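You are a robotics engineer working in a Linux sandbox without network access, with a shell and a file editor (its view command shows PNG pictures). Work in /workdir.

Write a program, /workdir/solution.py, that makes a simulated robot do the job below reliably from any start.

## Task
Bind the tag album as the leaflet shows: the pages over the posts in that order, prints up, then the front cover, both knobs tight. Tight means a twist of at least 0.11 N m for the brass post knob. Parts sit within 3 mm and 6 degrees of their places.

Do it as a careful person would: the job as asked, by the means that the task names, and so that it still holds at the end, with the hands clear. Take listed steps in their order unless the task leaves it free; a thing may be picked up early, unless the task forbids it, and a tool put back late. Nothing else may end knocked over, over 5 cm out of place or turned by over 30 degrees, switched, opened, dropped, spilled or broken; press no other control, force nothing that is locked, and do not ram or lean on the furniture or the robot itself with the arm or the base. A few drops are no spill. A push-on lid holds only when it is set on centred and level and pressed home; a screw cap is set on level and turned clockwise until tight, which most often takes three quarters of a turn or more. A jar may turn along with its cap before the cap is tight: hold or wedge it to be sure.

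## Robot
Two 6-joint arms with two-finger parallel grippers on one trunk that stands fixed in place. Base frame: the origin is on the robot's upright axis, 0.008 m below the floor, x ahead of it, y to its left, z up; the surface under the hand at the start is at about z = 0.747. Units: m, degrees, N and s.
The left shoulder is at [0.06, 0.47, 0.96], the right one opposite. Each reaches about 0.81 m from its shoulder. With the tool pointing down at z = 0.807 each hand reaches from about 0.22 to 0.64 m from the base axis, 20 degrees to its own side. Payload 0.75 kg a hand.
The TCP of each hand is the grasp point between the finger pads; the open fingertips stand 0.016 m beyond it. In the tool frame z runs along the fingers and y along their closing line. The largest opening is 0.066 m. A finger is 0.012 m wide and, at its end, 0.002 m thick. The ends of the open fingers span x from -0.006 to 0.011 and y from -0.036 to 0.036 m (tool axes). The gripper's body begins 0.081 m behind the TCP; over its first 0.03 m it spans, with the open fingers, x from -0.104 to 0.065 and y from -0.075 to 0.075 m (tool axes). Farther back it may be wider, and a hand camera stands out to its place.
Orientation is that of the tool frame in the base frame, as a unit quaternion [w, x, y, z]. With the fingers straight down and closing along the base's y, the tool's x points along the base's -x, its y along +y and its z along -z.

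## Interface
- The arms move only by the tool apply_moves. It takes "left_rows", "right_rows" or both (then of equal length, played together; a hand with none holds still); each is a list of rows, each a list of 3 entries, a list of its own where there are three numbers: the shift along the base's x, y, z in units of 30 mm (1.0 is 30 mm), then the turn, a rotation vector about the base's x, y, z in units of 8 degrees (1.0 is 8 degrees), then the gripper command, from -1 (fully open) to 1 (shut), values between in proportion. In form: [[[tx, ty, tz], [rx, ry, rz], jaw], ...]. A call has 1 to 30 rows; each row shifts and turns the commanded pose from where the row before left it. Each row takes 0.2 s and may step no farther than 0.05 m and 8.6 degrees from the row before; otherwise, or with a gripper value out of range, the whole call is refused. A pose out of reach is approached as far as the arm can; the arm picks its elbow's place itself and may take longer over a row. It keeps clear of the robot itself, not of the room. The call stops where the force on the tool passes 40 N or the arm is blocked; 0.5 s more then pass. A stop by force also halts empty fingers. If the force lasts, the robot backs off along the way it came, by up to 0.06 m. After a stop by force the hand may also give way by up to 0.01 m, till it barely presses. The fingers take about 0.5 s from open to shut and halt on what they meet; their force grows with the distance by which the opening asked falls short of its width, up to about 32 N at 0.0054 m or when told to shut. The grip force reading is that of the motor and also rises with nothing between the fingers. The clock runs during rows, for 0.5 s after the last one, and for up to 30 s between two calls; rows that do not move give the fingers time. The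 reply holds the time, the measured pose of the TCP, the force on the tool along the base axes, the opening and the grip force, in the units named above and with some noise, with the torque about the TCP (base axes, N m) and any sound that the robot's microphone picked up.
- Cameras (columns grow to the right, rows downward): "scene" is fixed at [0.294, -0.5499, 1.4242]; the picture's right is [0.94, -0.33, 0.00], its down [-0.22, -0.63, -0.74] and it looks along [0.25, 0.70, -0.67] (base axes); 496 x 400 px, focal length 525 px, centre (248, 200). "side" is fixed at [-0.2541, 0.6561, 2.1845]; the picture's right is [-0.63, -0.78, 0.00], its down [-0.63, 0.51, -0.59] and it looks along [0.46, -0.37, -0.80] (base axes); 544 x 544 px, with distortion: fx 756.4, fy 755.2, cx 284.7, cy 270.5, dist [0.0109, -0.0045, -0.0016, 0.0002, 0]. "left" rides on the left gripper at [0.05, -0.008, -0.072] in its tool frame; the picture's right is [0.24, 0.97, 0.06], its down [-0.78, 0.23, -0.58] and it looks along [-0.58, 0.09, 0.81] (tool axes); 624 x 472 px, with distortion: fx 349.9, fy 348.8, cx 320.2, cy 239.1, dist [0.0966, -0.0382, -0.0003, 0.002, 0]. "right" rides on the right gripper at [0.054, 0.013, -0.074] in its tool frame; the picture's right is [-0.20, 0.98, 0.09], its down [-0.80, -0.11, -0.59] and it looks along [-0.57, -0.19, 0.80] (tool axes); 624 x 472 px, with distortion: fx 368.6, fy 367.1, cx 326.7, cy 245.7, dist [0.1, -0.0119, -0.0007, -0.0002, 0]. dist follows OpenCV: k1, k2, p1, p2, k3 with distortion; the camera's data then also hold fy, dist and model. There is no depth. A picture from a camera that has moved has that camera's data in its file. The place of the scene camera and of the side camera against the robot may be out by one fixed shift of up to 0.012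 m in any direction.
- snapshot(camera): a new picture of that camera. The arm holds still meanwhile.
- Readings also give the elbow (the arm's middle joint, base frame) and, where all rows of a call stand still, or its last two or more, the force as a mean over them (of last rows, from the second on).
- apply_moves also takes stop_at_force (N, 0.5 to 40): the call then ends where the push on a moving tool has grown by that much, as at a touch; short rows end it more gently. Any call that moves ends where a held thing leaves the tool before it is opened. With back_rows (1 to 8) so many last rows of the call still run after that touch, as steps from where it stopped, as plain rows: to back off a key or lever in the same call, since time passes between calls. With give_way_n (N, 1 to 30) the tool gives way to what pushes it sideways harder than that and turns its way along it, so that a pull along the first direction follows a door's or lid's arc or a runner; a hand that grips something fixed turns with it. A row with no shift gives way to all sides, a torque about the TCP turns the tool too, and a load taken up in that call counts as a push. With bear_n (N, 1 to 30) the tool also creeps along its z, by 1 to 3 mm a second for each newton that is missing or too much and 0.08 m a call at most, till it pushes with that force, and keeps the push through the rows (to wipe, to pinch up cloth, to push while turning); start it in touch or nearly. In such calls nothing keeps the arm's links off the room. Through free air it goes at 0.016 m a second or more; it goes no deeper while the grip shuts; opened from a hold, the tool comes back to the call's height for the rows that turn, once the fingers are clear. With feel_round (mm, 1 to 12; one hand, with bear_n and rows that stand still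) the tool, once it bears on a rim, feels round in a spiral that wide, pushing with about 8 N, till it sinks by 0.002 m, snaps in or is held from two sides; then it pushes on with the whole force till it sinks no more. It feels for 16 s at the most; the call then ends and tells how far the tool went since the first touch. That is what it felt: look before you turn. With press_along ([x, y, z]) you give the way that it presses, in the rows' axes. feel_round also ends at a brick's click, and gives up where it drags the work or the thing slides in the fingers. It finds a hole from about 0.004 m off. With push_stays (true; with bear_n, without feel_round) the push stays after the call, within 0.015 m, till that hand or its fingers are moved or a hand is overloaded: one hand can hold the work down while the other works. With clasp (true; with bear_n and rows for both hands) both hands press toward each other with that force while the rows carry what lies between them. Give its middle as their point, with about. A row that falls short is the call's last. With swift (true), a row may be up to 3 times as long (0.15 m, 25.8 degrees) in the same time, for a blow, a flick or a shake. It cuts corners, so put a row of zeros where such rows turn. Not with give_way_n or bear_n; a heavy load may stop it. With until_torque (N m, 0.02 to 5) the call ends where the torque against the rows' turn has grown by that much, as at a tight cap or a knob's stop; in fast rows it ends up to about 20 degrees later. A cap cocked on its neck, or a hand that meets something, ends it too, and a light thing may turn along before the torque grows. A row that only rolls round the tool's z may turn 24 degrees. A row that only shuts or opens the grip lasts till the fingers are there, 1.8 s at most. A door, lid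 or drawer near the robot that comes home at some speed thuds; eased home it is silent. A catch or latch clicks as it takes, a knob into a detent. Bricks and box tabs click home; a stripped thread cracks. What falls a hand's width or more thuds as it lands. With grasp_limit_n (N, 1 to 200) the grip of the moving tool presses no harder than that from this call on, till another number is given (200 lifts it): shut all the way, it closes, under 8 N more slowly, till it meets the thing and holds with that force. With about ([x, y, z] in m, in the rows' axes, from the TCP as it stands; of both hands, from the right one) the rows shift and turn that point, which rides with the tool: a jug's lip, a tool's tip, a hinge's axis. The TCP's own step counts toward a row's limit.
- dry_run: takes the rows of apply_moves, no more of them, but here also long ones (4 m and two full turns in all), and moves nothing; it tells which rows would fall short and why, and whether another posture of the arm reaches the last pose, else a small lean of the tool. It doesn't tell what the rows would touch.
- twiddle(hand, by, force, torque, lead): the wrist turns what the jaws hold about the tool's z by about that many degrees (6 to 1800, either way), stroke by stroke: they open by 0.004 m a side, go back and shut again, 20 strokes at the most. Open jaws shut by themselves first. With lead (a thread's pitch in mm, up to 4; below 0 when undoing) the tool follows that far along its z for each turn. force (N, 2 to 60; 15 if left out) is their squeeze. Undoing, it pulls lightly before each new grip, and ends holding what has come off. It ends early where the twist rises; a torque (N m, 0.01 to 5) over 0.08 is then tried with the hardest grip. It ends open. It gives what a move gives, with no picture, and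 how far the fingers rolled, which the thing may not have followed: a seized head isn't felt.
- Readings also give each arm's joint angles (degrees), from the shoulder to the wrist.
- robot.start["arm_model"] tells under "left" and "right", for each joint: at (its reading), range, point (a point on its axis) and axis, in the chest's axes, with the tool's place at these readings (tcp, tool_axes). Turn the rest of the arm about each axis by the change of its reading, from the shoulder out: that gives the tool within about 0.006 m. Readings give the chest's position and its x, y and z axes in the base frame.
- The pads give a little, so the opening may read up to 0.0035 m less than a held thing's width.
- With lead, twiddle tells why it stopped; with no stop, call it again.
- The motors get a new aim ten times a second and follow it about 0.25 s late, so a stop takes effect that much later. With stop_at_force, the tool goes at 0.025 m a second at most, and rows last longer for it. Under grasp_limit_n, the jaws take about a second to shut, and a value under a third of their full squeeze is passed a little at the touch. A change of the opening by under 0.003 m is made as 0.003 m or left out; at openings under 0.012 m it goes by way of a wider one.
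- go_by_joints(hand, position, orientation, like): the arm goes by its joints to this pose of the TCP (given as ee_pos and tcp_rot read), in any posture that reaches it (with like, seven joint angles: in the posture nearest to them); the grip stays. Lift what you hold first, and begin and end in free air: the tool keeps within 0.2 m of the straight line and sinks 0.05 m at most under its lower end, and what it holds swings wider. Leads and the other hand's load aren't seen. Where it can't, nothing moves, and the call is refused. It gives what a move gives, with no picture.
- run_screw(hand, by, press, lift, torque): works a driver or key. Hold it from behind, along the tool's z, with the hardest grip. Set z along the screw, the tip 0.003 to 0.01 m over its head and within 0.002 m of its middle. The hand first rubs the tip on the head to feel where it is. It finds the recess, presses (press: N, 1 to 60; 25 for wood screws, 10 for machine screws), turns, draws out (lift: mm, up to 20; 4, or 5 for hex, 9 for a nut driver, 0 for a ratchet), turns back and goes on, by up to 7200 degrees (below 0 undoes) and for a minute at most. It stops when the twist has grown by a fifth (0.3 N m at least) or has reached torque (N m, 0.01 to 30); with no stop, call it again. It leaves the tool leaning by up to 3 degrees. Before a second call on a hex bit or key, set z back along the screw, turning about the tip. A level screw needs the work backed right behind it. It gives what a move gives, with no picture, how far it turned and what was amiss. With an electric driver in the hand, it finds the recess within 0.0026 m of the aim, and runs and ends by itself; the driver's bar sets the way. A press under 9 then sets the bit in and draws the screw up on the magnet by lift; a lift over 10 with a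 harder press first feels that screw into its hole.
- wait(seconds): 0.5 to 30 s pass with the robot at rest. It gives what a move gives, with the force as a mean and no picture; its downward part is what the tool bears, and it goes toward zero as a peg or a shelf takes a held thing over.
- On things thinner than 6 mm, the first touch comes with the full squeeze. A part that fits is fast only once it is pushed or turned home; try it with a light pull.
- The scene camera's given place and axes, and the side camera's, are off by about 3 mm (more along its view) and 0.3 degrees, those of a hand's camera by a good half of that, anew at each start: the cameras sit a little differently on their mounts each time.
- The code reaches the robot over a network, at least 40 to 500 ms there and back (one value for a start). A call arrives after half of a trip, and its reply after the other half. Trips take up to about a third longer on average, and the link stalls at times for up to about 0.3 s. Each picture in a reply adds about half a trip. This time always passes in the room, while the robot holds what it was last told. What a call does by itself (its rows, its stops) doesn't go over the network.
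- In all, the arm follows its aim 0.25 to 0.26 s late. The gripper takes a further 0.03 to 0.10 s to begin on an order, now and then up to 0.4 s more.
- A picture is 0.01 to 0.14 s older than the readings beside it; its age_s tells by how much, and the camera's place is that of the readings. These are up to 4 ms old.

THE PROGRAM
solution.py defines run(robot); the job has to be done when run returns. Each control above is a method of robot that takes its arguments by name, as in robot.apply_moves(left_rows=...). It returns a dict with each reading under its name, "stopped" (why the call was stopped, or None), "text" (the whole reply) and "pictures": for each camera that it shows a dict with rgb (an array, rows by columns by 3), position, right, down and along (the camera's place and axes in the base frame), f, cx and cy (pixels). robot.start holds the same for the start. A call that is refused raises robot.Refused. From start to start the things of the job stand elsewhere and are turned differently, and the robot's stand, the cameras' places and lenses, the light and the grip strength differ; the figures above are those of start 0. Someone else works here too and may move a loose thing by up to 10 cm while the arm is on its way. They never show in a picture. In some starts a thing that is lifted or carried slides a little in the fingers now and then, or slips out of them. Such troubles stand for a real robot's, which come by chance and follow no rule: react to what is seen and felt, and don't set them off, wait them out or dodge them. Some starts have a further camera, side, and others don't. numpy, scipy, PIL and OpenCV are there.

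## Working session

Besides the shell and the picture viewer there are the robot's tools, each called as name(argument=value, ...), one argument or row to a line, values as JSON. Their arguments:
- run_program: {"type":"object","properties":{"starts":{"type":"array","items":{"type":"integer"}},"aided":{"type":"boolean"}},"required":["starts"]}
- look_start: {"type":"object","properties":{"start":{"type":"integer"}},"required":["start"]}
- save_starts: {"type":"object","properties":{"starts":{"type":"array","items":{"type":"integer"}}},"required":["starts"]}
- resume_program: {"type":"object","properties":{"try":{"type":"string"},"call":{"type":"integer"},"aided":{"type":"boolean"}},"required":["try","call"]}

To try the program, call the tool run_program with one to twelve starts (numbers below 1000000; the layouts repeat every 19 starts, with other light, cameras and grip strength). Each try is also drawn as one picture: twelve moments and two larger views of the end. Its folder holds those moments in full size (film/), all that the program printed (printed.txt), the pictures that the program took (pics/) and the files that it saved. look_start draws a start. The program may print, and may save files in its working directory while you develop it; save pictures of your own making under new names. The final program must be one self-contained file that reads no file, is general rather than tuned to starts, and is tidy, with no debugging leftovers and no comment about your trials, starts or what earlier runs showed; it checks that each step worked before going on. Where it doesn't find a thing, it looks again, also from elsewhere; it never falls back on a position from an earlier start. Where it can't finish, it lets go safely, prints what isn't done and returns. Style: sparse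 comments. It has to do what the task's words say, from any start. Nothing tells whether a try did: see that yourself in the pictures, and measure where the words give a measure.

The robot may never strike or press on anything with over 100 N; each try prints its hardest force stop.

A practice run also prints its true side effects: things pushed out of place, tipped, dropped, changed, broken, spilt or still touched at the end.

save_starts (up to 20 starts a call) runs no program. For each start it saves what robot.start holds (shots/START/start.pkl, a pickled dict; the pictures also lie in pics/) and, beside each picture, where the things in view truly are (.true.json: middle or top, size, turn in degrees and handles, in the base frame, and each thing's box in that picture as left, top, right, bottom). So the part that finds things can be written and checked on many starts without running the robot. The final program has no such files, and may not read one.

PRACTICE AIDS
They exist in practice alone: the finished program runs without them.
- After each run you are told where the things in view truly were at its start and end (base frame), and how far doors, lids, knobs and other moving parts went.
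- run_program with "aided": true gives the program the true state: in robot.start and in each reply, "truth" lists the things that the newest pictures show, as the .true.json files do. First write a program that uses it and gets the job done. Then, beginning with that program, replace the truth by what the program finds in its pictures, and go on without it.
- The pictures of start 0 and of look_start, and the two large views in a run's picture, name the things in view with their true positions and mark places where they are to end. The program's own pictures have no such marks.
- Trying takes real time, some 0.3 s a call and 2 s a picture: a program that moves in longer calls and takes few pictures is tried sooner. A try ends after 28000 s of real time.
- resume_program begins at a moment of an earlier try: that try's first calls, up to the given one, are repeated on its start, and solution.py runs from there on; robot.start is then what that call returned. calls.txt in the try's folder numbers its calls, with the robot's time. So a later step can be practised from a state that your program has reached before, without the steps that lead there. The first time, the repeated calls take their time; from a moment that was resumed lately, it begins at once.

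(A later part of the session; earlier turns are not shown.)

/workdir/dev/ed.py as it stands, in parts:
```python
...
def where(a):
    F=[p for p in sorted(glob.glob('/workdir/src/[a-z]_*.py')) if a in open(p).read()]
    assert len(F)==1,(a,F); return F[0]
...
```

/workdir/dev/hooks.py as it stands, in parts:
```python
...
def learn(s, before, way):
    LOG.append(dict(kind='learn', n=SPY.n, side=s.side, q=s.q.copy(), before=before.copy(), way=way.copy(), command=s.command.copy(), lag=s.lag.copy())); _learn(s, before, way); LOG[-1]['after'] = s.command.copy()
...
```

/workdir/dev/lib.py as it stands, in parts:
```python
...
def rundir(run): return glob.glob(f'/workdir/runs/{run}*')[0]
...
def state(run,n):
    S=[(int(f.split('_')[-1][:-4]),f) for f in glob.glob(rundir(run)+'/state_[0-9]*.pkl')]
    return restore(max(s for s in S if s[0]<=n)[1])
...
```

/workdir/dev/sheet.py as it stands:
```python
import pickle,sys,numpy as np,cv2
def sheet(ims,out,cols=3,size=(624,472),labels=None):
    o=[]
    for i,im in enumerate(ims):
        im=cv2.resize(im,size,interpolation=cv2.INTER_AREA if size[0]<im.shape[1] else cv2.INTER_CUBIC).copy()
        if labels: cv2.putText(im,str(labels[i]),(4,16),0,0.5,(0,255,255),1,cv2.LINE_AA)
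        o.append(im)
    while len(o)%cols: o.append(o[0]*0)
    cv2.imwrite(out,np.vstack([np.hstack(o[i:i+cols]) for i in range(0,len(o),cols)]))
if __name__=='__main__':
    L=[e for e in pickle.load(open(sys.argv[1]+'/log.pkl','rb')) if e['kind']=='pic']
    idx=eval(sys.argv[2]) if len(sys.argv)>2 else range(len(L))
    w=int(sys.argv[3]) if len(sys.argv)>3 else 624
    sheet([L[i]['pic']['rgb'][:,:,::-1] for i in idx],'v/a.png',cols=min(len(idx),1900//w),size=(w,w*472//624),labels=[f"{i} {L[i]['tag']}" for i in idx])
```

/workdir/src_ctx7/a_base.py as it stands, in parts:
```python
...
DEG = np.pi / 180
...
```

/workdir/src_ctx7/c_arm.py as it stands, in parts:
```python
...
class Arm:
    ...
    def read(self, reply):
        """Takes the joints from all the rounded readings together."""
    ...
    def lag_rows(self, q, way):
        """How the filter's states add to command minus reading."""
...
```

```bash
cd /workdir && cat src/a_base.py src/e_bench.py
```

```text
"""Binds the tag album: pages in the leaflet's order, the front cover, then both knobs."""
import itertools
from types import SimpleNamespace

import cv2
import numpy as np
from scipy.ndimage import gaussian_filter1d
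from scipy.optimize import least_squares, linear_sum_assignment
from scipy.spatial.transform import Rotation

MM = 1e-3
DEG = np.pi / 180
X, Y, Z = np.eye(3)
DOWN = np.diag([-1.0, 1.0, -1.0])


class Trouble(Exception):
    """A step did not work out."""


# ---------------------------------------------------------------- geometry

def rot(v):
    return cv2.Rodrigues(np.asarray(v, float))[0]


def rotvec(R):
    return Rotation.from_matrix(R).as_rotvec()


def pose(R=np.eye(3), p=(0, 0, 0)):
    T = np.eye(4)
    T[:3, :3], T[:3, 3] = R, p
    return T


def shift(x=0.0, y=0.0, z=0.0):
    return pose(p=(x, y, z))


def raised(T, dz):
    return shift(z=dz) @ T


def inv(T):
    return pose(T[:3, :3].T, -T[:3, :3].T @ T[:3, 3])


def apply(T, P):
    return np.asarray(P) @ T[:3, :3].T + T[:3, 3]


def twist(d):
    return pose(rot(d[3:]), d[:3])


def untwist(T):
    return np.r_[T[:3, 3], rotvec(T[:3, :3])]


def step_to(A, B):
    """The shift and the turn, in base axes, that lead from one pose to another."""
    return np.r_[B[:3, 3] - A[:3, 3], rotvec(B[:3, :3] @ A[:3, :3].T)]


def norm(v):
    return np.linalg.norm(v, axis=-1)


def unit(v):
    return v / (norm(v)[..., None] + 1e-12)


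def wrap(a):
    return (a + np.pi) % (2 * np.pi) - np.pi


def yaw_of(T):
    return np.arctan2(T[1, 0] - T[0, 1], T[0, 0] + T[1, 1])


def tilt_of(T):
    return np.arccos(np.clip(T[2, 2], -1, 1))


def flat(p, yaw):
    return pose(rot(Z * yaw), p)


def ring(n):
    a = np.arange(n) * 2 * np.pi / n
    return np.c_[np.cos(a), np.sin(a), np.zeros(n)]



# ---------------------------------------------------------------- moving about and finding things

RACK, CLEAR = 19 * MM, 72 * MM
LEAFLET_X = 0.77
BOTH = [0, 1]


def strays(A, B, limits):
    return bool(np.any(np.abs(step_to(A, B)) > limits))


class Bench:
    """The arms, and what they have seen of the things on the table."""

    def __init__(self, robot):
        self.arms = left, right = [Arm(robot, 'left'), Arm(robot, 'right')]
        left.other, right.other = right, left
        self.scene = Scene(self.arms)
        self.table = 0.75
        self.album, self.knob = Part(BACK, None, 'the back cover'), Part(KNOB, None, 'a knob')
        self.pages, self.front, self.stack = [], None, []

    @property
    def scale(self):
        return self.scene.scale

    def height(self):
        """Height of the stack's top face over the back cover's."""
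        return max(sum(part.shape.thick + INK for part in self.stack) - INK, 0) * self.scale

    def posts(self, which=BOTH):
        return [post_bodies(self.height() / self.scale)[k] * self.scale for k in which]

    def post_points(self, which, *heights):
        return np.vstack([apply(self.album.T, HOLES[which] * self.scale + Z * z) for z in heights])

    def others(self, part):
        things = [self.album, self.knob, self.front, *self.pages]
        return [p for p in things if p is not part and not p.lost and p not in self.stack]

    def nearest_arms(self, T):
        return sorted(self.arms, key=lambda arm: norm(arm.shoulder - T[:3, 3]))

    def clear(self, arm):
        """The height at which the fingertips travel; the filled album is only just lifted."""
        return self.table + (14 * MM if arm.load is self.album and self.stack else CLEAR)

    def aloft(self, arm, T):
        return arm.within_reach(raised(T, max(self.clear(arm) - apply(T, TIPS)[2], 0)))

    def rise(self, arm, speed=0.4):
        if arm.tips()[2] < self.clear(arm) - 8 * MM:
            arm.go(self.aloft(arm, arm.at()), speed=speed)

    def dismiss(self, arm):
        """Queues the arm's way out of the middle."""
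        if not (arm.queue or arm.bracing) and arm.at()[1, 3] * arm.sign < 0.27:
            here = self.aloft(arm, arm.at())
            arm.plan(arm.route(here, hand_pose([0.36, arm.sign * 0.33, self.table + 0.16])))

    def travel(self, arm, T):
        """Goes to a high pose by way of the clear height, with the other arm out of the way."""
        if arm.queue:
            arm.play()
        self.dismiss(arm.other)
        way = np.linspace(arm.at()[:2, 3], T[:2, 3], 8)
        if arm.other.queue and norm(way - arm.other.at()[:2, 3]).min() < 0.26:
            arm.other.play()
        self.rise(arm)
        arm.go(T, speed=0.7 if arm.load else 1.0)

    def facing(self, arm, target, height, yaw=0.0, lean=0.0):
        """A hand pose whose camera has the target in the free part of its picture."""
        T = hand_pose(np.r_[target[:2], self.table + height], yaw, lean)
        eye = T @ arm.eye()
        ray = eye[:3, :3] @ [0, -0.25, 1]
        hit = eye[:3, 3] + ray * (target[2] - eye[2, 3]) / ray[2]
        return arm.within_reach(shift(*(target - hit)) @ T)

    def blot_load(self, arm, view):
        if arm.load:
            view.blot(view.hidden, apply(inv(arm.eye()) @ arm.held, arm.load.shape.body * self.scale), 2)

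    def vantages(self, arm, T, points, span=0.14, margin=30):
        """Poses near T, turned like it, from which the points show beside the fingers and what they hold."""
        view = arm.lens
        view.hidden[:] = 0
        arm.blot_fingers(view, arm.width if arm.load else arm.opening)
        self.blot_load(arm, view)
        free = cv2.distanceTransform(np.pad(1 - view.hidden[1:-1, 1:-1], 1), cv2.DIST_L2, 3)
        steps = np.linspace(-1, 1, 29)
        moves = np.array(list(itertools.product(steps, steps, (0, 0.15, 0.3)))) * span
        moves = moves[norm(apply(T, arm.wrist) + moves - arm.shoulder) < REACH]
        if not len(moves):
            return
        room = view.sample(view.pix(apply(inv(T @ arm.eye()), points - moves[:, None])), free)
        room = np.minimum(room / margin, 1)
        score = room.mean(1) + room.min(1) / 2 - 0.28 * norm(moves * [1, 1, 2]) / span
        while len(moves):
            best = moves[np.argmax(score)]
            if arm.can(shift(*best) @ T):
                yield shift(*best) @ T
            apart = norm(moves - best) > 0.3 * span
            moves, score = moves[apart], score[apart]

    def search(self, found, near):
        """Looks over the table, nearest places first, till found(view) is true."""
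        places = [np.array([x, y, self.table]) for x in (0.25, 0.41, 0.57) for y in (0.01, -0.19, 0.19, -0.38, 0.38)]
        places = [np.r_[near[:2], self.table]] + sorted(places, key=lambda p: norm(p[:2] - near[:2]))
        for height, yaw in ((0.17, 0), (0.14, 70)):
            for place in places:
                arm = self.arms[int(place[1] < 0)]
                T = self.facing(arm, place, height, -arm.sign * yaw * DEG, -30 * DEG * (place[0] < 0.32))
                if arm.can(T):
                    arm.opening = OPEN
                    self.travel(arm, T)
                    if found(arm.look()):
                        return True
        return False

    # ------------------------------------------------------------ the first look round

    def note(self, view):
        """Adds a picture to the calibration; tells whether all printed parts are known by now."""
        self.scene.note(view.arm, view, find_prints(view))
        parts = sorted(self.scene.parts, key=lambda p: -len(p.tints))
        if parts:
            self.table = np.median([p.T[2, 3] for p in parts]) - RACK
        parts = [p for p in parts if abs(p.T[2, 3] - self.table - RACK) < 30 * MM]
        self.front = next((p for p in parts if p.shape is FRONT), None)
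        self.pages = []
        for part in parts:
            if part.shape is PAGE and all(norm(p.T[:3, 3] - part.T[:3, 3]) > 0.04 for p in self.pages):
                self.pages.append(part)
        while len(self.pages) > len(HUES):
            self.pages.remove(min(itertools.combinations(self.pages, 2), key=lambda two: two[0].unlike(two[1].tint))[1])
        misses = np.abs(wrap(np.array([hue(p.tint) for p in self.pages])[:, None] - np.array(list(HUES.values())) * DEG))
        pairs = linear_sum_assignment(misses ** 2)
        for i, k in zip(*pairs):
            self.pages[i].name = f'the {list(HUES)[k]} page'
        return self.front is not None and np.sum(misses[pairs] < 35 * DEG) == len(HUES)

    def survey(self):
        """Finds the parts and calibrates both arms on them."""
        rounds = ((0.23, 0, 0), (0.13, 0, 28), (0.11, 0, -18), (0.1, -75, 0), (0.1, 0, 0), (0.1, 80, 0), (0.1, 160, 0))
        for height, yaw, lean in rounds:
            for arm in self.arms:
                mine = [p.T[:3, 3] for p in self.scene.parts if p.T[1, 3] * arm.sign > 0]
                focus = np.mean(mine, 0) if mine else np.array([0.5, 0.2 * arm.sign, self.table])
                focus[:2] = min(focus[0], 0.52), arm.sign * max(arm.sign * focus[1], 0.18)
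                arm.plan(arm.route(self.facing(arm, focus, height, -arm.sign * yaw * DEG, lean * DEG)))
            self.arms[0].play()
            for arm in self.arms:
                self.note(arm.look())
        for arm in self.arms:
            arm.mask_margin = 5
            for y, height, yaw in ((0.04, 0.17, 0), (0.02, 0.12, 45)):
                self.travel(arm, hand_pose([0.42, arm.sign * y, self.table + height], -arm.sign * yaw * DEG))
                view = arm.look()
                complete = self.note(view)
                self.spot(self.album, view)
        if not (complete or self.search(self.note, arm.tips())):
            raise Trouble('some pages or the front cover are nowhere to be seen')
        self.front.name = 'the front cover'

    def read_leaflet(self):
        """Sorts the pages as two pictures of the leaflet behind the parts show them."""
        self.find(self.album)
        orders = []
        for aside, (x, height) in itertools.product((0, 0.1, -0.1, 0.05, -0.05, 0.2, -0.2), ((0.34, 0.32), (0.42, 0.25))):
            middle = np.array([0.82, self.album.T[1, 3] + aside, self.table + 0.155])
            arm = self.arms[int(middle[1] < 0)]
            place, angles = [x, arm.sign * max(abs(middle[1]), 0.1), self.table + height], np.array([0, 45 * DEG])
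            for _ in range(3):
                eye = hand_pose(place, *angles) @ arm.eye()
                for sign, ray in ((1, unit(middle - eye[:3, 3])), (-1, unit(eye[:3, :3] @ [0, -0.38, 1]))):
                    angles += sign * np.array([np.arctan2(ray[1], ray[0]), np.arcsin(ray[2])])
            self.travel(arm, hand_pose(place, *angles))
            order = page_order(arm.look(), middle, np.array([hue(p.tint) for p in self.pages]))
            if order and order in orders:
                self.pages = [self.pages[k] for k in order]
                return
            orders.append(order)
        raise Trouble('the leaflet cannot be read')

    # ------------------------------------------------------------ keeping track of things

    def is_of(self, part, T, view, fit):
        """Whether a fit shows this part, which is expected at T, rather than another."""
        if not fit.good or fit.shape is not part.shape:
            return False
        if part.shape is FRONT or fit.tint is None:
            return True
        places = {p: self.album.T if p in self.stack else p.T for p in self.pages if p not in self.stack[:-2]} | {part: T}
        here = self.scene.placed(view, fit)[:2, 3]
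        return part is min(places, key=lambda p: p.unlike(fit.tint) + 0.2 * (norm(places[p][:2, 3] - here) > 0.03))

    def track(self, view, part, T):
        """The best fit of a printed part, near this pose or anywhere else in the picture."""
        guess = self.scene.seen(view, T)
        posts = POST_H - self.height() / self.scale if part in self.stack else 0
        fits = [Fit(view, part.shape, guess, reaches, posts) for reaches in ((6, 4, 3, 2.5), (24, 14, 8, 5, 3, 2.5))]
        if not any(f.share > 0.85 and self.is_of(part, T, view, f) for f in fits):
            fits += find_prints(view, 70 * DEG)
        return max((f for f in fits if self.is_of(part, T, view, f)), key=lambda f: f.share, default=None)

    def spot_print(self, view, part, T):
        fit = self.track(view, part, T)
        T = fit and self.scene.placed(view, fit)
        if fit is None or not -0.015 < T[2, 3] - self.table < 0.08:
            return None
        return self.scene.resting(view, fit) if tilt_of(T) < 3 * DEG else T

    def album_guesses(self, view):
        yield levelled(self.album.T)
        s, eye = self.scale, view.T[:3, 3]
        z = self.table + BACK.thick * s
        spots = [eye + ray * (z + POST_H * s / 2 - eye[2]) / ray[2] for ray, _ in brass_spots(view) if ray[2] < -0.3]
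        for a, b in itertools.permutations(spots, 2):
            if abs(norm(a - b) - norm(HOLES[0] - HOLES[1]) * s) < 9 * MM:
                yield flat(np.r_[(a + b)[:2] / 2, z], np.arctan2(b[0] - a[0], a[1] - b[1])) @ shift(-HOLES[0, 0] * s)

    def spot_album(self, view):
        if self.stack:
            T = self.spot_print(view, self.stack[-1], raised(self.album.T, self.height()))
            return None if T is None else raised(levelled(T), -self.height())
        for guess in itertools.islice(self.album_guesses(view), 40):
            posts = BrassFit([view], self.posts(), guess, slack(10, 0.3, 0.1, 10))
            if posts.good:
                if Fit(view, BACK, self.scene.seen(view, posts.T), (8, 5, 3, 2.5), POST_H, slack(3, 3, 0.5, 3)).good:
                    return levelled(posts.T)
        return None

    def knobs_in(self, view):
        """Poses of the middles of the knobs in a picture, at the distances that their sizes suggest."""
        s, eye = self.scale, view.T[:3, 3]
        for ray, size in brass_spots(view):
            depths = (self.table + np.array([55, 7]) * MM - eye[2]) / min(ray[2], -0.01)
            depth = 17 * MM * s / size ** 0.5
            if ray[2] < -0.3 and 0.7 * depths[0] < depth < 1.5 * depths[1]:
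                fit = fit_knob(view, eye + ray * np.clip(depth, *depths), s, self.knob.T[:3, 2])
                body = apply(fit.T, (KNOB.body + Z * KNOB.thick / 2) * s)
                if fit.good and fit.hits[0] >= 24 and brass_share(view, body) > 0.45 and fit.T[0, 3] < LEAFLET_X:
                    yield fit.T

    def over_post(self, eye, p):
        """Whether the line of sight to a knob passes where it would sit on a post."""
        tips = self.post_points(BOTH, POST_H * self.scale)
        return norm(np.cross(tips - eye, unit(p - eye))).min() < 11 * MM

    def spot_knob(self, view):
        """The nearest loose knob; its height comes from crossing this line of sight with earlier ones."""
        knob, eye = self.knob, view.T[:3, 3]
        loose = [T[:3, 2:].T for T in self.knobs_in(view)
                 if -12 * MM < T[2, 3] - self.table < 60 * MM and not self.over_post(eye, T[:3, 3])]
        if not loose:
            return None
        axis, middle = min(loose, key=lambda found: norm(found[1] - knob.T[:3, 3]))
        ray = unit(middle - eye)
        sight = [(middle, np.eye(3) - 0.995 * np.outer(ray, ray))]
        for knob.sights in (knob.sights[-4:] + sight, sight):
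            crossing = np.linalg.solve(sum(W for _, W in knob.sights), sum(W @ p for p, W in knob.sights))
            if all(norm(W @ (p - crossing)) < 2 * MM and norm(p - crossing) < 25 * MM for p, W in knob.sights):
                break
        return knob_at(eye + ray * (crossing[2] - eye[2]) / ray[2], axis) @ shift(z=KNOB.thick * self.scale / 2)

    def spot_posts(self, view, T):
        """Takes the album to be under a flat part if the posts show in that part's holes."""
        length = POST_H - (T[2, 3] - self.album.T[2, 3]) / self.scale
        bodies = [body * self.scale for body in post_bodies(0, length)]
        posts = BrassFit([view], bodies, levelled(T), slack(1, 2, 0.1, 1.5), (7, 4, 3))
        if length > 4 * MM and posts.hits.min() > 13 and all(brass_share(view, apply(posts.T, P)) > 0.08 for P in bodies):
            self.album.T, self.album.lost = flat(np.r_[T[:2, 3], self.album.T[2, 3]], yaw_of(T)), False

    def on_posts(self, part):
        """Whether a part lies where the posts must pass through its holes."""
        gap = step_to(self.album.T, levelled(part.T))
        return norm(gap[:2]) < 6 * MM and abs(gap[5]) < 6 * DEG and 1.5 * MM < gap[2] < (POST_H + MM) * self.scale

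    def spot(self, part, view):
        """Updates a part's pose from a picture; tells whether it shows there."""
        if part is self.album:
            T = self.spot_album(view)
        else:
            T = self.spot_knob(view) if part is self.knob else self.spot_print(view, part, part.T)
        if T is not None:
            part.T, part.lost = T, False
            if part.shape in (PAGE, FRONT):
                self.spot_posts(view, T)
        return T is not None

    def find(self, part):
        if part.lost and not self.search(lambda view: self.spot(part, view), part.T[:3, 3]):
            raise Trouble(f'{part.name} is nowhere to be seen')

    def inspect(self, arm, part, hand):
        """Looks at a part from near this hand pose, and again from elsewhere if it doesn't show."""
        top = raised(part.T, self.height() * (part is self.album))
        corners = apply(top, outline(*np.outer(part.shape.half * self.scale, [-1, 1]).ravel(), 1)[0])
        for T in itertools.islice(self.vantages(arm, self.aloft(arm, hand), corners), 3):
            self.travel(arm, T)
            view = arm.look()
            if self.spot(part, view):
                return view
        part.lost = True
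        raise Trouble(f'{part.name} is not where it was')
```

```bash
cd /workdir && cat dev/t52.py; python3 dev/t52.py 036_start1008 630 692 0; awk '$1>=630 && $1<=695' runs/036_start1008/trace.txt | head -60
```

```text
exec(open('/workdir/dev/lib.py').read())
run,lo,hi,k=sys.argv[1],int(sys.argv[2]),int(sys.argv[3]),int(sys.argv[4])
job=state(run,lo); arm=job.arms[k]; oth=arm.other; local=None
for e in pickle.load(open(rundir(run)+'/log.pkl','rb')):
    if e['kind']=='apply_moves' and lo<=e['n']<=hi:
        r=e['r']; arm.read(r); oth.read(r)
        if local is None: local=apply(inv(oth.at()),arm.tips())
        c=apply(oth.at(),local)
        print(e['n'],'%4.0f T %5.2f'%(arm.winding()/DEG,arm.torque),arm.tips()/MM,'by brace',c/MM,'in tool',(apply(inv(arm.at()),c)-TIPS)/MM,'w',arm.width,oth.width,r[oth.side+'_gripper_force'],r[arm.side+'_wrist_force'])
630   90 T  0.06 [269.48  36.92 782.23] by brace [269.48  36.92 782.23] in tool [-0.  0.  0.] w 0.0152 0.0532 14.0 [-0.8, 4.2, 7.3]
631  112 T  0.06 [269.35  36.72 781.9 ] by brace [269.35  36.8  782.13] in tool [ 0.01 -0.08 -0.22] w 0.0152 0.0532 13.9 [0.9, 0.6, 7.8]
632  134 T  0.03 [269.37  36.58 781.73] by brace [269.35  36.8  782.13] in tool [-0.11 -0.21 -0.39] w 0.0152 0.0532 14.2 [1.5, 0.7, 9.0]
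633  150 T -0.01 [269.35  36.51 781.36] by brace [269.41  36.84 782.21] in tool [-0.18 -0.32 -0.84] w 0.0152 0.0532 14.3 [0.8, 0.6, 10.1]
634  150 T -0.03 [269.41  36.35 781.42] by brace [269.42  36.78 782.19] in tool [-0.27 -0.36 -0.76] w 0.0152 0.0532 14.4 [-0.8, 4.1, 7.2]
635  150 T  0.02 [268.8   36.15 781.39] by brace [269.23  36.84 782.28] in tool [-0.11 -0.84 -0.86] w 0.0364 0.0532 14.0 [-0.3, 1.3, 1.1]
636 -149 T -0.03 [267.95  33.09 783.39] by brace [269.06  36.91 782.28] in tool [-3.92 -0.44  1.2 ] w 0.0364 0.0532 13.9 [0.5, -0.2, 2.1]
637 -150 T -0.03 [269.94  31.17 796.88] by brace [268.98  36.97 782.29] in tool [-5.97  1.96 14.42] w 0.0364 0.0532 13.7 [3.1, -7.0, -1.5]
638 -150 T  0.05 [270.34  32.67 797.96] by brace [268.56  37.08 782.34] in tool [-4.37  2.58 15.52] w 0.0364 0.0532 13.9 [-2.5, 4.7, -0.7]
639 -150 T -0.01 [269.75  33.86 788.66] by brace [268.48  37.15 782.35] in tool [-3.1   1.76  6.29] w 0.0364 0.0532 14.5 [-1.8, 1.8, 2.3]
640 -150 T -0.01 [268.89  35.07 782.54] by brace [268.48  37.15 782.35] in tool [-2.   0.7  0.2] w 0.0364 0.0532 13.7 [-3.3, 6.8, 1.4]
641 -150 T  0.00 [270.86  30.49 798.7 ] by brace [268.39  37.21 782.36] in tool [-6.75  3.7  16.09] w 0.0364 0.0532 14.0 [3.2, -6.8, -2.2]
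642 -150 T -0.01 [270.96  31.12 800.78] by brace [268.31  37.21 782.35] in tool [-6.05  3.76 18.25] w 0.0364 0.0532 13.8 [-2.2, 4.2, -0.9]
643 -150 T -0.00 [271.32  29.69 801.66] by brace [268.27  37.22 782.4 ] in tool [-7.52  4.38 19.01] w 0.0364 0.0532 13.8 [-1.4, 3.6, -0.6]
644 -150 T -0.03 [270.73  29.75 803.91] by brace [268.18  37.28 782.41] in tool [-7.53  3.8  21.31] w 0.0364 0.0532 13.6 [-2.0, 5.3, 0.7]
645 -150 T  0.02 [272.83  26.56 806.49] by brace [268.18  37.28 782.41] in tool [-10.68   6.5   23.67] w 0.0364 0.0532 14.4 [0.5, 0.0, -0.2]
646 -150 T -0.00 [271.58  28.1  808.11] by brace [268.1   37.29 782.4 ] in tool [-9.11  4.93 25.5 ] w 0.0364 0.0532 14.3 [-2.1, 5.0, -1.6]
647 -151 T -0.01 [272.95  28.13 809.31] by brace [268.09  37.35 782.42] in tool [-8.85  6.47 26.67] w 0.0364 0.0532 14.4 [-1.2, 4.5, -0.1]
648 -151 T -0.00 [271.6   25.38 812.19] by brace [268.16  37.41 782.52] in tool [-12.1    5.23  29.38] w 0.0364 0.0532 14.3 [-0.9, 1.9, -1.0]
649 -151 T  0.00 [268.83  30.36 788.29] by brace [268.16  37.41 782.52] in tool [-6.81  1.47  5.91] w 0.0364 0.0532 13.8 [-0.8, 2.3, 1.3]
650 -151 T -0.03 [268.    29.58 781.48] by brace [268.16  37.41 782.52] in tool [-7.81  0.86 -0.85] w 0.0364 0.0532 13.7 [-4.0, 6.7, 0.9]
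651 -150 T -0.01 [269.14  30.44 800.64] by brace [268.07  37.48 782.53] in tool [-7.32  2.37 17.87] w 0.0364 0.0532 13.9 [2.9, -5.3, -1.8]
652 -150 T -0.01 [271.58  28.54 802.78] by brace [267.98  37.55 782.52] in tool [-8.99  5.4  19.86] w 0.0364 0.0532 13.7 [-0.6, 2.0, -0.3]
653 -150 T  0.01 [270.91  29.93 804.8 ] by brace [267.98  37.55 782.52] in tool [-7.53  4.43 22.06] w 0.0364 0.0532 14.0 [-0.9, 3.4, 0.2]
654 -150 T  0.01 [272.47  25.54 808.77] by brace [267.98  37.55 782.52] in tool [-12.03   6.78  25.75] w 0.0364 0.0532 14.2 [-1.0, 1.6, -0.1]
655 -150 T  0.02 [272.14  28.44 809.41] by brace [267.9   37.56 782.51] in tool [-8.81  6.03 26.66] w 0.0364 0.0532 13.9 [-2.2, 4.7, -0.8]
656 -150 T -0.01 [272.88  27.37 811.33] by brace [267.9   37.56 782.51] in tool [-9.82  6.98 28.52] w 0.0364 0.0532 13.5 [-3.3, 2.4, -0.7]
657 -150 T -0.02 [273.09  26.11 813.64] by brace [267.9   37.56 782.51] in tool [-11.11   7.36  30.81] w 0.0364 0.0532 14.4 [-1.4, 4.1, -0.2]
658 -150 T -0.02 [273.38  24.67 816.94] by brace [267.89  37.61 782.53] in tool [-12.63   7.82  34.08] w 0.0364 0.0532 14.1 [-2.7, 4.8, -0.7]
659 -150 T -0.00 [269.97  30.82 783.93] by brace [267.89  37.61 782.53] in tool [-6.38  2.98  1.66] w 0.0364 0.0532 14.0 [-2.8, 6.2, 0.8]
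660 -150 T  0.01 [271.58  25.48 788.07] by brace [267.89  37.61 782.53] in tool [-11.4    5.25   5.83] w 0.0364 0.0532 14.4 [-0.7, 1.4, -2.6]
661 -150 T  0.02 [269.96  28.22 798.53] by brace [267.81  37.62 782.52] in tool [-9.45  3.67 15.69] w 0.0364 0.0532 13.9 [3.7, -6.6, -2.0]
662 -150 T  0.04 [270.57  30.45 800.8 ] by brace [267.81  37.62 782.52] in tool [-6.91  4.04 18.14] w 0.0364 0.0532 14.0 [-1.0, 0.0, 0.4]
663 -150 T  0.01 [271.24  27.8  803.87] by brace [267.81  37.62 782.52] in tool [-9.57  5.16 21.11] w 0.0364 0.0532 14.2 [-0.7, 1.6, -0.1]
664 -150 T  0.01 [271.82  27.21 807.46] by brace [267.81  37.62 782.52] in tool [-9.99  5.8  24.76] w 0.0364 0.0532 14.4 [-1.6, 2.9, 0.0]
665 -150 T  0.03 [272.56  26.94 811.93] by brace [267.81  37.62 782.52] in tool [-9.97  6.56 29.3 ] w 0.0364 0.0532 14.3 [-3.2, 5.8, -0.5]
666 -150 T  0.00 [273.32  24.84 815.9 ] by brace [267.81  37.62 782.52] in tool [-11.99   7.65  33.25] w 0.0364 0.0532 13.9 [-0.5, 2.2, 0.2]
667 -150 T  0.00 [272.97  25.63 817.95] by brace [267.81  37.62 782.52] in tool [-11.03   7.    35.42] w 0.0364 0.0532 14.0 [-1.7, 4.4, -1.1]
668 -150 T -0.05 [272.85  24.97 819.41] by brace [267.81  37.62 782.52] in tool [-11.7   6.9  36.9] w 0.0364 0.0532 14.1 [-1.3, 4.5, -1.0]
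669 -150 T -0.01 [269.09  31.15 785.33] by brace [267.73  37.62 782.52] in tool [-6.05  2.15  3.21] w 0.0364 0.0532 14.4 [-2.8, 5.7, 0.6]
670 -150 T -0.01 [270.68  27.54 784.02] by brace [267.73  37.62 782.52] in tool [-9.48  4.27  2.11] w 0.0364 0.0532 13.8 [-3.2, 6.2, 1.0]
671 -150 T -0.01 [269.4   30.1  798.07] by brace [267.67  37.73 782.49] in tool [-7.8   3.01 15.3 ] w 0.0364 0.0532 13.9 [3.5, -6.8, -0.9]
672 -150 T  0.04 [270.61  29.22 800.86] by brace [267.67  37.73 782.49] in tool [-8.5   4.47 18.06] w 0.0364 0.0532 14.1 [0.1, 1.8, -1.0]
673 -150 T  0.07 [271.47  30.5  802.39] by brace [267.67  37.73 782.49] in tool [-6.93  5.2  19.69] w 0.0364 0.0532 13.8 [-1.8, 4.2, -1.0]
674 -150 T -0.06 [271.22  27.43 806.63] by brace [267.67  37.73 782.49] in tool [-10.19   5.37  23.85] w 0.0364 0.0532 14.3 [-2.3, 5.9, 0.0]
675 -150 T  0.03 [272.05  24.41 811.22] by brace [267.67  37.73 782.49] in tool [-13.18   6.81  28.33] w 0.0364 0.0532 13.9 [-0.3, 0.6, -0.4]
676 -151 T  0.02 [272.82  25.64 813.77] by brace [267.67  37.73 782.49] in tool [-11.59   7.34  31.03] w 0.0364 0.0532 14.1 [-0.6, 2.0, -1.1]
677 -151 T  0.03 [272.83  25.82 816.41] by brace [267.67  37.73 782.49] in tool [-11.21   7.26  33.77] w 0.0364 0.0532 13.6 [-2.1, 4.9, -1.0]
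678 -151 T  0.04 [272.67  25.47 818.1 ] by brace [267.67  37.73 782.49] in tool [-11.55   7.07  35.5 ] w 0.0364 0.0532 14.0 [-1.9, 4.5, -0.7]
679 -151 T  0.01 [269.79  31.55 785.64] by brace [267.67  37.73 782.49] in tool [-5.68  2.88  3.48] w 0.0364 0.0532 14.3 [-2.1, 6.0, 1.0]
680 -151 T -0.01 [271.68  27.44 785.55] by brace [267.67  37.73 782.49] in tool [-9.51  5.34  3.55] w 0.0364 0.0532 14.1 [-3.2, 7.3, -0.6]
681 -150 T -0.02 [269.28  28.92 798.74] by brace [267.59  37.74 782.48] in tool [-8.94  3.15 15.97] w 0.0364 0.0532 14.0 [2.6, -7.3, -1.4]
682 -150 T  0.01 [270.84  30.03 801.13] by brace [267.59  37.74 782.48] in tool [-7.42  4.76 18.43] w 0.0364 0.0532 13.7 [-0.7, 0.5, -0.4]
683 -150 T -0.00 [270.69  29.03 803.34] by brace [267.59  37.74 782.48] in tool [-8.48  4.72 20.65] w 0.0364 0.0532 13.9 [-1.7, 3.3, -1.5]
684 -150 T -0.02 [270.76  29.02 805.54] by brace [267.59  37.74 782.48] in tool [-8.39  4.81 22.9 ] w 0.0364 0.0532 14.0 [-0.7, 1.0, 0.1]
685 -151 T -0.02 [270.86  29.62 807.42] by brace [267.59  37.74 782.48] in tool [-7.66  4.68 24.86] w 0.0364 0.0532 14.5 [-2.0, 4.2, -0.7]
686 -151 T -0.03 [270.93  27.83 809.16] by brace [267.59  37.74 782.48] in tool [-9.51  5.05 26.55] w 0.0364 0.0532 14.0 [-1.9, 3.6, -0.7]
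687 -151 T  0.03 [271.86  27.75 810.56] by brace [267.59  37.74 782.48] in tool [-9.35  6.14 27.95] w 0.0364 0.0532 13.9 [-0.9, 2.7, -0.4]
688 -151 T  0.00 [271.46  27.73 811.49] by brace [267.59  37.74 782.48] in tool [-9.39  5.66 28.92] w 0.0364 0.0532 14.4 [-2.2, 5.3, -0.2]
689 -151 T -0.03 [268.88  32.88 786.6 ] by brace [267.59  37.74 782.48] in tool [-4.47  1.9   4.32] w 0.0364 0.0532 13.8 [-2.1, 3.4, 1.9]
690 -151 T -0.02 [269.6   30.85 784.29] by brace [267.59  37.8  782.5 ] in tool [-6.51  2.95  2.08] w 0.0364 0.0532 14.4 [-2.2, 5.9, 0.9]
691 -150 T -0.02 [272.09  23.8  816.91] by brace [267.59  37.8  782.5 ] in tool [-12.39   6.23  34.75] w 0.0364 0.0532 13.5 [-0.2, 2.2, -2.4]
692  -30 T -0.01 [351.22 326.92 883.28] by brace [267.22  37.7  782.49] in tool [  83.64 -289.34  100.74] w 0.0364 0.0532 14.7 [4.2, -3.1, -2.3]
   630 roll q6 90 lag 1.29 T 0.06 [269.48  36.92 782.23] 7.3 0.0152
   631 roll q6 112 lag 1.33 T 0.06 [269.35  36.72 781.9 ] 7.8 0.0152
   632 roll q6 134 lag 1.04 T 0.03 [269.37  36.58 781.73] 9.0 0.0152
   633 roll q6 150 lag 0.74 T -0.01 [269.35  36.51 781.36] 10.1 0.0152
   633 twist -0.040 idle 0.024 l cover 778.7
   634 roll q6 150 lag 0.02 T -0.03 [269.41  36.35 781.42] 7.2 0.0152
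   636 roll q6 -149 lag -0.98 T -0.03 [267.95  33.09 783.39] 2.1 0.0364
   638 aim calls 1 [ 0.36 -0.13  0.13]
   639 swing miss -0.4 z 788.7
   640 swing miss -1.5 z 782.5 True
   648 aim calls 7 [ 0.43  3.37 -0.56]
   649 swing miss -0.8 z 788.3
   650 swing miss -2.6 z 781.5 True
   658 aim calls 7 [-1.1   3.15 -0.  ]
   659 swing miss -5.4 z 783.9
   660 swing miss 3.8 z 788.1 True
   668 aim calls 7 [-0.54  2.38 -0.05]
   669 swing miss -4.0 z 785.3
   670 swing miss -0.3 z 784.0 True
   678 aim calls 7 [-0.69  2.2  -0.09]
   679 swing miss -3.7 z 785.6
   680 swing miss 1.2 z 785.5 True
   688 aim calls 7 [-0.38  1.8   0.1 ]
   689 swing miss -2.7 z 786.6
   690 swing miss 0.0 z 784.3 True
690 TROUBLE the fingers do not get round a knob ['attempt', 'fasten', 'grip_knob']
```

```bash
cd /workdir && cat > dev/t60.py <<'E'
exec(open('/workdir/dev/lib.py').read())
run,lo,hi,side=sys.argv[1],int(sys.argv[2]),int(sys.argv[3]),sys.argv[4]
for e in pickle.load(open(rundir(run)+'/log.pkl','rb')):
    if e['kind']=='learn' and lo<=e['n']<=hi and e['side']==side:
        print(e['n'],'way',e['way'].astype(int),'dq',(e['q']-e['before'])/DEG,'cmd-q',(e['command']-e['q'])/DEG,'corr',(e['after']-e['command'])/DEG, 'q', e['q']/DEG if e['n']==lo else '')
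        last=e
print(last['lag'][6:]/DEG)
E
python3 dev/t60.py 036_start1008 637 660 left
```

```text
637 way [-1 -1  1  1 -1  1] dq [-0.46 -2.72  2.13  0.92 -2.24  1.09] cmd-q [-0.35 -4.07  1.5  -0.24 -0.02  0.41] corr [ 0. -0.  0.  0. -0. -0.] q [ 64.42  35.7   85.73   0.51  56.44 149.99]
638 way [ 0  0  0 -1  1  0] dq [-0.01 -0.02 -0.22 -0.3   0.7   0.07] cmd-q [-0.11 -2.58  0.85 -0.57  0.13  0.1 ] corr [-0. -0. -0. -0.  0. -0.] q 
639 way [0 1 0 0 0 0] dq [ 0.01  1.21 -0.2  -0.02 -0.23 -0.03] cmd-q [-0.12 -1.46  0.79 -0.32  0.3   0.19] corr [ 0.  0. -0. -0.  0.  0.] q 
641 way [-1 -1  1  1 -1  0] dq [ 0.03 -2.2   0.55 -0.03 -0.55  0.11] cmd-q [-0.35 -4.    1.61 -0.08 -0.11  0.05] corr [ 0.  0. -0. -0. -0.  0.] q 
642 way [ 0  0  0 -1  1  0] dq [-0.02 -0.03 -0.42 -0.07  0.87  0.01] cmd-q [-0.11 -2.54  1.08 -0.45  0.08  0.12] corr [ 0. -0. -0. -0.  0. -0.] q 
643 way [0 0 0 0 1 0] dq [ 0.01  0.01 -0.21  0.07 -0.03  0.17] cmd-q [-0.13 -2.52  0.83 -0.33  0.53 -0.05] corr [-0.  0.  0.  0. -0. -0.] q 
644 way [0 0 0 0 1 0] dq [ 0.02 -0.01 -0.5   0.1   0.93  0.03] cmd-q [-0.14 -2.47  1.08 -0.35 -0.02  0.09] corr [ 0. -0. -0. -0.  0.  0.] q 
645 way [ 0  0  0 -1  1  0] dq [-0.02 -0.02 -0.52 -0.11 -0.12  0.11] cmd-q [-0.09 -2.39  1.06 -0.52  0.62  0.  ] corr [-0.  0.  0.  0. -0. -0.] q 
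646 way [0 0 0 0 1 0] dq [ 0.01 -0.01 -0.36  0.11  1.12  0.08] cmd-q [-0.12 -2.37  0.87 -0.39  0.31  0.02] corr [ 0. -0. -0. -0.  0.  0.] q 
647 way [ 0  0  0 -1  1  0] dq [ 0.    0.02 -0.29 -0.39  0.32  0.01] cmd-q [-0.1  -2.34  0.76 -0.25  0.43  0.08] corr [ 0.  0. -0. -0. -0.  0.] q 
648 way [0 0 0 1 1 0] dq [ 0.06 -0.02 -0.59  0.58  0.49  0.06] cmd-q [-0.15 -2.26  1.04 -0.43  0.35  0.02] corr [-0. -0.  0.  0. -0. -0.] q 
649 way [0 1 0 0 0 0] dq [ 0.03  3.04 -0.45  0.04  0.01  0.07] cmd-q [-0.11 -1.33  0.87 -0.36  0.07  0.01] corr [ 0.  0. -0. -0.  0.  0.] q 
651 way [-1 -1  1 -1 -1 -1] dq [-0.06 -4.26  3.81 -0.26 -3.13 -0.91] cmd-q [-0.42 -3.59  1.46 -0.52 -0.36  0.04] corr [ 0.    0.   -0.    0.    0.   -0.01] q 
652 way [ 0  0  0 -1  1  1] dq [ 0.08  0.02 -0.5  -0.66  0.11  0.65] cmd-q [-0.24 -2.27  1.01 -0.32  0.48  0.34] corr [ 0.  0.  0. -0. -0.  0.] q 
653 way [ 0  0  0 -1  1  0] dq [-0.02  0.   -0.47  0.07  1.21 -0.08] cmd-q [-0.13 -2.21  0.94 -0.54  0.03  0.23] corr [-0. -0. -0.  0.  0. -0.] q 
654 way [ 0  0  0 -1  1  0] dq [-0.01 -0.01 -0.84  0.19  0.18 -0.1 ] cmd-q [-0.12 -2.15  1.27 -0.71  0.34  0.24] corr [-0. -0.  0.  0. -0. -0.] q 
655 way [ 0  0  0 -1  1  0] dq [-0.   -0.   -0.16 -0.28  1.    0.02] cmd-q [-0.13 -2.13  0.57 -0.48  0.48  0.1 ] corr [-0.  0.  0.  0. -0. -0.] q 
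656 way [0 0 0 0 1 0] dq [-0.02 -0.01 -0.4  -0.01  0.34 -0.01] cmd-q [-0.1  -2.09  0.78 -0.32  0.42  0.12] corr [-0.  0.  0.  0. -0. -0.] q 
657 way [0 0 0 1 1 0] dq [-0.   -0.   -0.49  0.11  0.49  0.01] cmd-q [-0.11 -2.07  0.85 -0.17  0.48  0.1 ] corr [-0.  0.  0.  0. -0. -0.] q 
658 way [0 0 0 0 1 0] dq [-0.01 -0.   -0.71  0.14  0.79  0.04] cmd-q [-0.1  -2.05  1.05 -0.45  0.36  0.07] corr [ 0. -0. -0. -0.  0.  0.] q 
659 way [0 1 0 0 0 0] dq [ 0.02  4.26 -0.75  0.08 -0.02 -0.01] cmd-q [-0.12 -1.82  1.07 -0.36  0.12  0.1 ] corr [ 0.  0. -0. -0.  0.  0.] q 
[-3.28 -0.5   1.23 -0.1  -0.42  0.45 -0.29  0.1   0.1   0.19  1.24  0.75  0.15  0.27  0.21]
```

```bash
cd /workdir && cat dev/lib.py; ls runs | tail -20; cat > dev/t61.py <<'E'
exec(open('/workdir/dev/lib.py').read())
import copy
for run in sys.argv[1:]:
    L=[e for e in pickle.load(open(rundir(run)+'/log.pkl','rb')) if e['kind']=='learn']
    job=state(run,3)
    out=[]
    for thr in (99,0.25,0.15,0.08):
        errs=[];drift=[]
        for arm0 in job.arms:
            arm=copy.deepcopy(arm0)
            for e in L:
                if e['side']!=arm.side: continue
                arm.q=e['q']; arm.command=e['command']; way=e['way']; moved=e['q']-e['before']
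                miss=arm.command-arm.q-arm.lag_rows(arm.q,way)@arm.lag
                errs.append(np.where(way!=0,miss,np.nan)/DEG)
                drift.append(np.where(way==0,moved,np.nan)/DEG)
                w=np.where((way==0)&(np.abs(moved)>thr*DEG),np.sign(moved),way)
                arm.learn(e['before'],w)
        errs=np.array(errs)[10:]
        print(run,thr,'rms',np.sqrt(np.nanmean(errs**2,0)),'fric',arm.lag[-6:]/DEG)
    d=np.array(drift); print('   drift rms',np.sqrt(np.nanmean(d**2,0)),'share>0.2',np.nanmean(np.where(np.isnan(d),np.nan,np.abs(d)>0.2),0))
E
python3 dev/t61.py 036_start1008 036_start1009 036_start1012 035_start1006
```

```text
import pickle,sys,time,json,glob
sys.path.insert(0,'/workdir/dev')
from sheet import sheet
for _f in sorted(glob.glob('/workdir/src/[a-z]_*.py')): exec(compile(open(_f).read(),_f,'exec'))
np.set_printoptions(precision=2,suppress=True,linewidth=220)
U=slack(1,1,1,1)
def draw(im,view,T,P,col=(0,255,255),k=1):
    for u in (view.pix(apply(T,P))+.5)*k-.5:
        if np.abs(u).max()<5000: cv2.circle(im,tuple(np.rint(u*16).astype(int)),12,col,-1,cv2.LINE_AA,4)
def truth(s):
    T={}
    for f in glob.glob(f'/workdir/shots/{s}/pics/*.true.json'):
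        for t in json.load(open(f))['things']: T[(t['name'],tuple(t['centre']))]=t
    return list(T.values())
def rundir(run): return glob.glob(f'/workdir/runs/{run}*')[0]
def pics(run):
    E=[e for e in pickle.load(open(rundir(run)+'/log.pkl','rb')) if e['kind']=='pic']
    for e in E:
        if e['pic']['rgb'].ndim<3: e['pic']['rgb']=cv2.imdecode(e['pic']['rgb'],1)
    return E
def view_of(e,job=None):
    v=View(e['pic'])
    if 'T' in e: v.T=e['T']; v.hidden=np.unpackbits(e['hidden'])[:v.hidden.size].reshape(v.hidden.shape).copy()
    if job: v.arm=job.arms[e['side']=='right']
    return v
def restore(path):
    u=pickle.Unpickler(open(path,'rb')); u.persistent_load=lambda k:None if k=='robot' else globals()[k]
    g=u.load(); return g[1] if isinstance(g,tuple) else g
def state(run,n):
    S=[(int(f.split('_')[-1][:-4]),f) for f in glob.glob(rundir(run)+'/state_[0-9]*.pkl')]
    return restore(max(s for s in S if s[0]<=n)[1])
def P6(T): return f'{T[:3, 3] / MM} yaw {yaw_of(T) / DEG:.1f} tilt {tilt_of(T) / DEG:.1f}'
028_start7
028_start9
029_start9
030_start9
031_start9
032_start9
033_start9
034_start13
034_start15
035_start1004
035_start1005
035_start1006
035_start1007
036_start1008
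036_start1009
036_start1011
036_start1012
037_start1011
038_start1011
039_start1011
036_start1008 99 rms [0.22 0.39 0.63 0.26 0.35 0.36] fric [0.14 1.14 0.29 0.13 0.16 0.21]
036_start1008 0.25 rms [0.22 0.39 0.57 0.25 0.35 0.37] fric [0.14 1.14 0.27 0.13 0.16 0.05]
036_start1008 0.15 rms [0.22 0.39 0.57 0.25 0.35 0.38] fric [0.13 1.14 0.19 0.11 0.14 0.04]
036_start1008 0.08 rms [0.22 0.4  0.57 0.25 0.35 0.38] fric [0.13 1.14 0.17 0.1  0.12 0.04]
   drift rms [0.05 0.02 0.36 0.11 0.14 0.16] share>0.2 [0.01 0.   0.49 0.08 0.2  0.2 ]
036_start1009 99 rms [0.1  0.24 0.32 0.22 0.27 0.25] fric [0.09 1.2  0.4  0.07 0.17 0.18]
036_start1009 0.25 rms [0.1  0.24 0.32 0.22 0.27 0.25] fric [0.09 1.2  0.4  0.06 0.16 0.18]
036_start1009 0.15 rms [0.1  0.24 0.32 0.22 0.27 0.26] fric [0.09 1.2  0.4  0.06 0.16 0.18]
036_start1009 0.08 rms [0.1  0.24 0.32 0.22 0.27 0.26] fric [0.09 1.2  0.4  0.03 0.16 0.16]
   drift rms [0.03 0.01 0.05 0.1  0.18 0.08] share>0.2 [0.   0.   0.   0.08 0.27 0.02]
036_start1012 99 rms [0.16 0.31 0.45 0.22 0.34 0.28] fric [0.15 0.9  0.27 0.1  0.14 0.13]
036_start1012 0.25 rms [0.16 0.31 0.45 0.22 0.34 0.28] fric [0.15 0.9  0.24 0.09 0.09 0.13]
036_start1012 0.15 rms [0.16 0.31 0.45 0.22 0.34 0.28] fric [0.12 0.9  0.23 0.07 0.09 0.1 ]
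036_start1012 0.08 rms [0.16 0.31 0.45 0.22 0.34 0.29] fric [0.11 0.9  0.2  0.05 0.09 0.07]
   drift rms [0.06 0.03 0.15 0.11 0.22 0.13] share>0.2 [0.02 0.   0.1  0.09 0.34 0.16]
035_start1006 99 rms [0.11 0.25 0.29 0.22 0.27 0.27] fric [0.15 1.11 0.39 0.13 0.17 0.23]
035_start1006 0.25 rms [0.11 0.25 0.28 0.22 0.27 0.27] fric [0.15 1.11 0.39 0.13 0.16 0.18]
035_start1006 0.15 rms [0.11 0.25 0.28 0.22 0.27 0.27] fric [0.15 1.11 0.37 0.12 0.14 0.16]
035_start1006 0.08 rms [0.11 0.25 0.28 0.22 0.27 0.28] fric [0.11 1.11 0.37 0.11 0.14 0.16]
   drift rms [0.04 0.02 0.1  0.1  0.18 0.14] share>0.2 [0.   0.   0.06 0.05 0.21 0.14]
```

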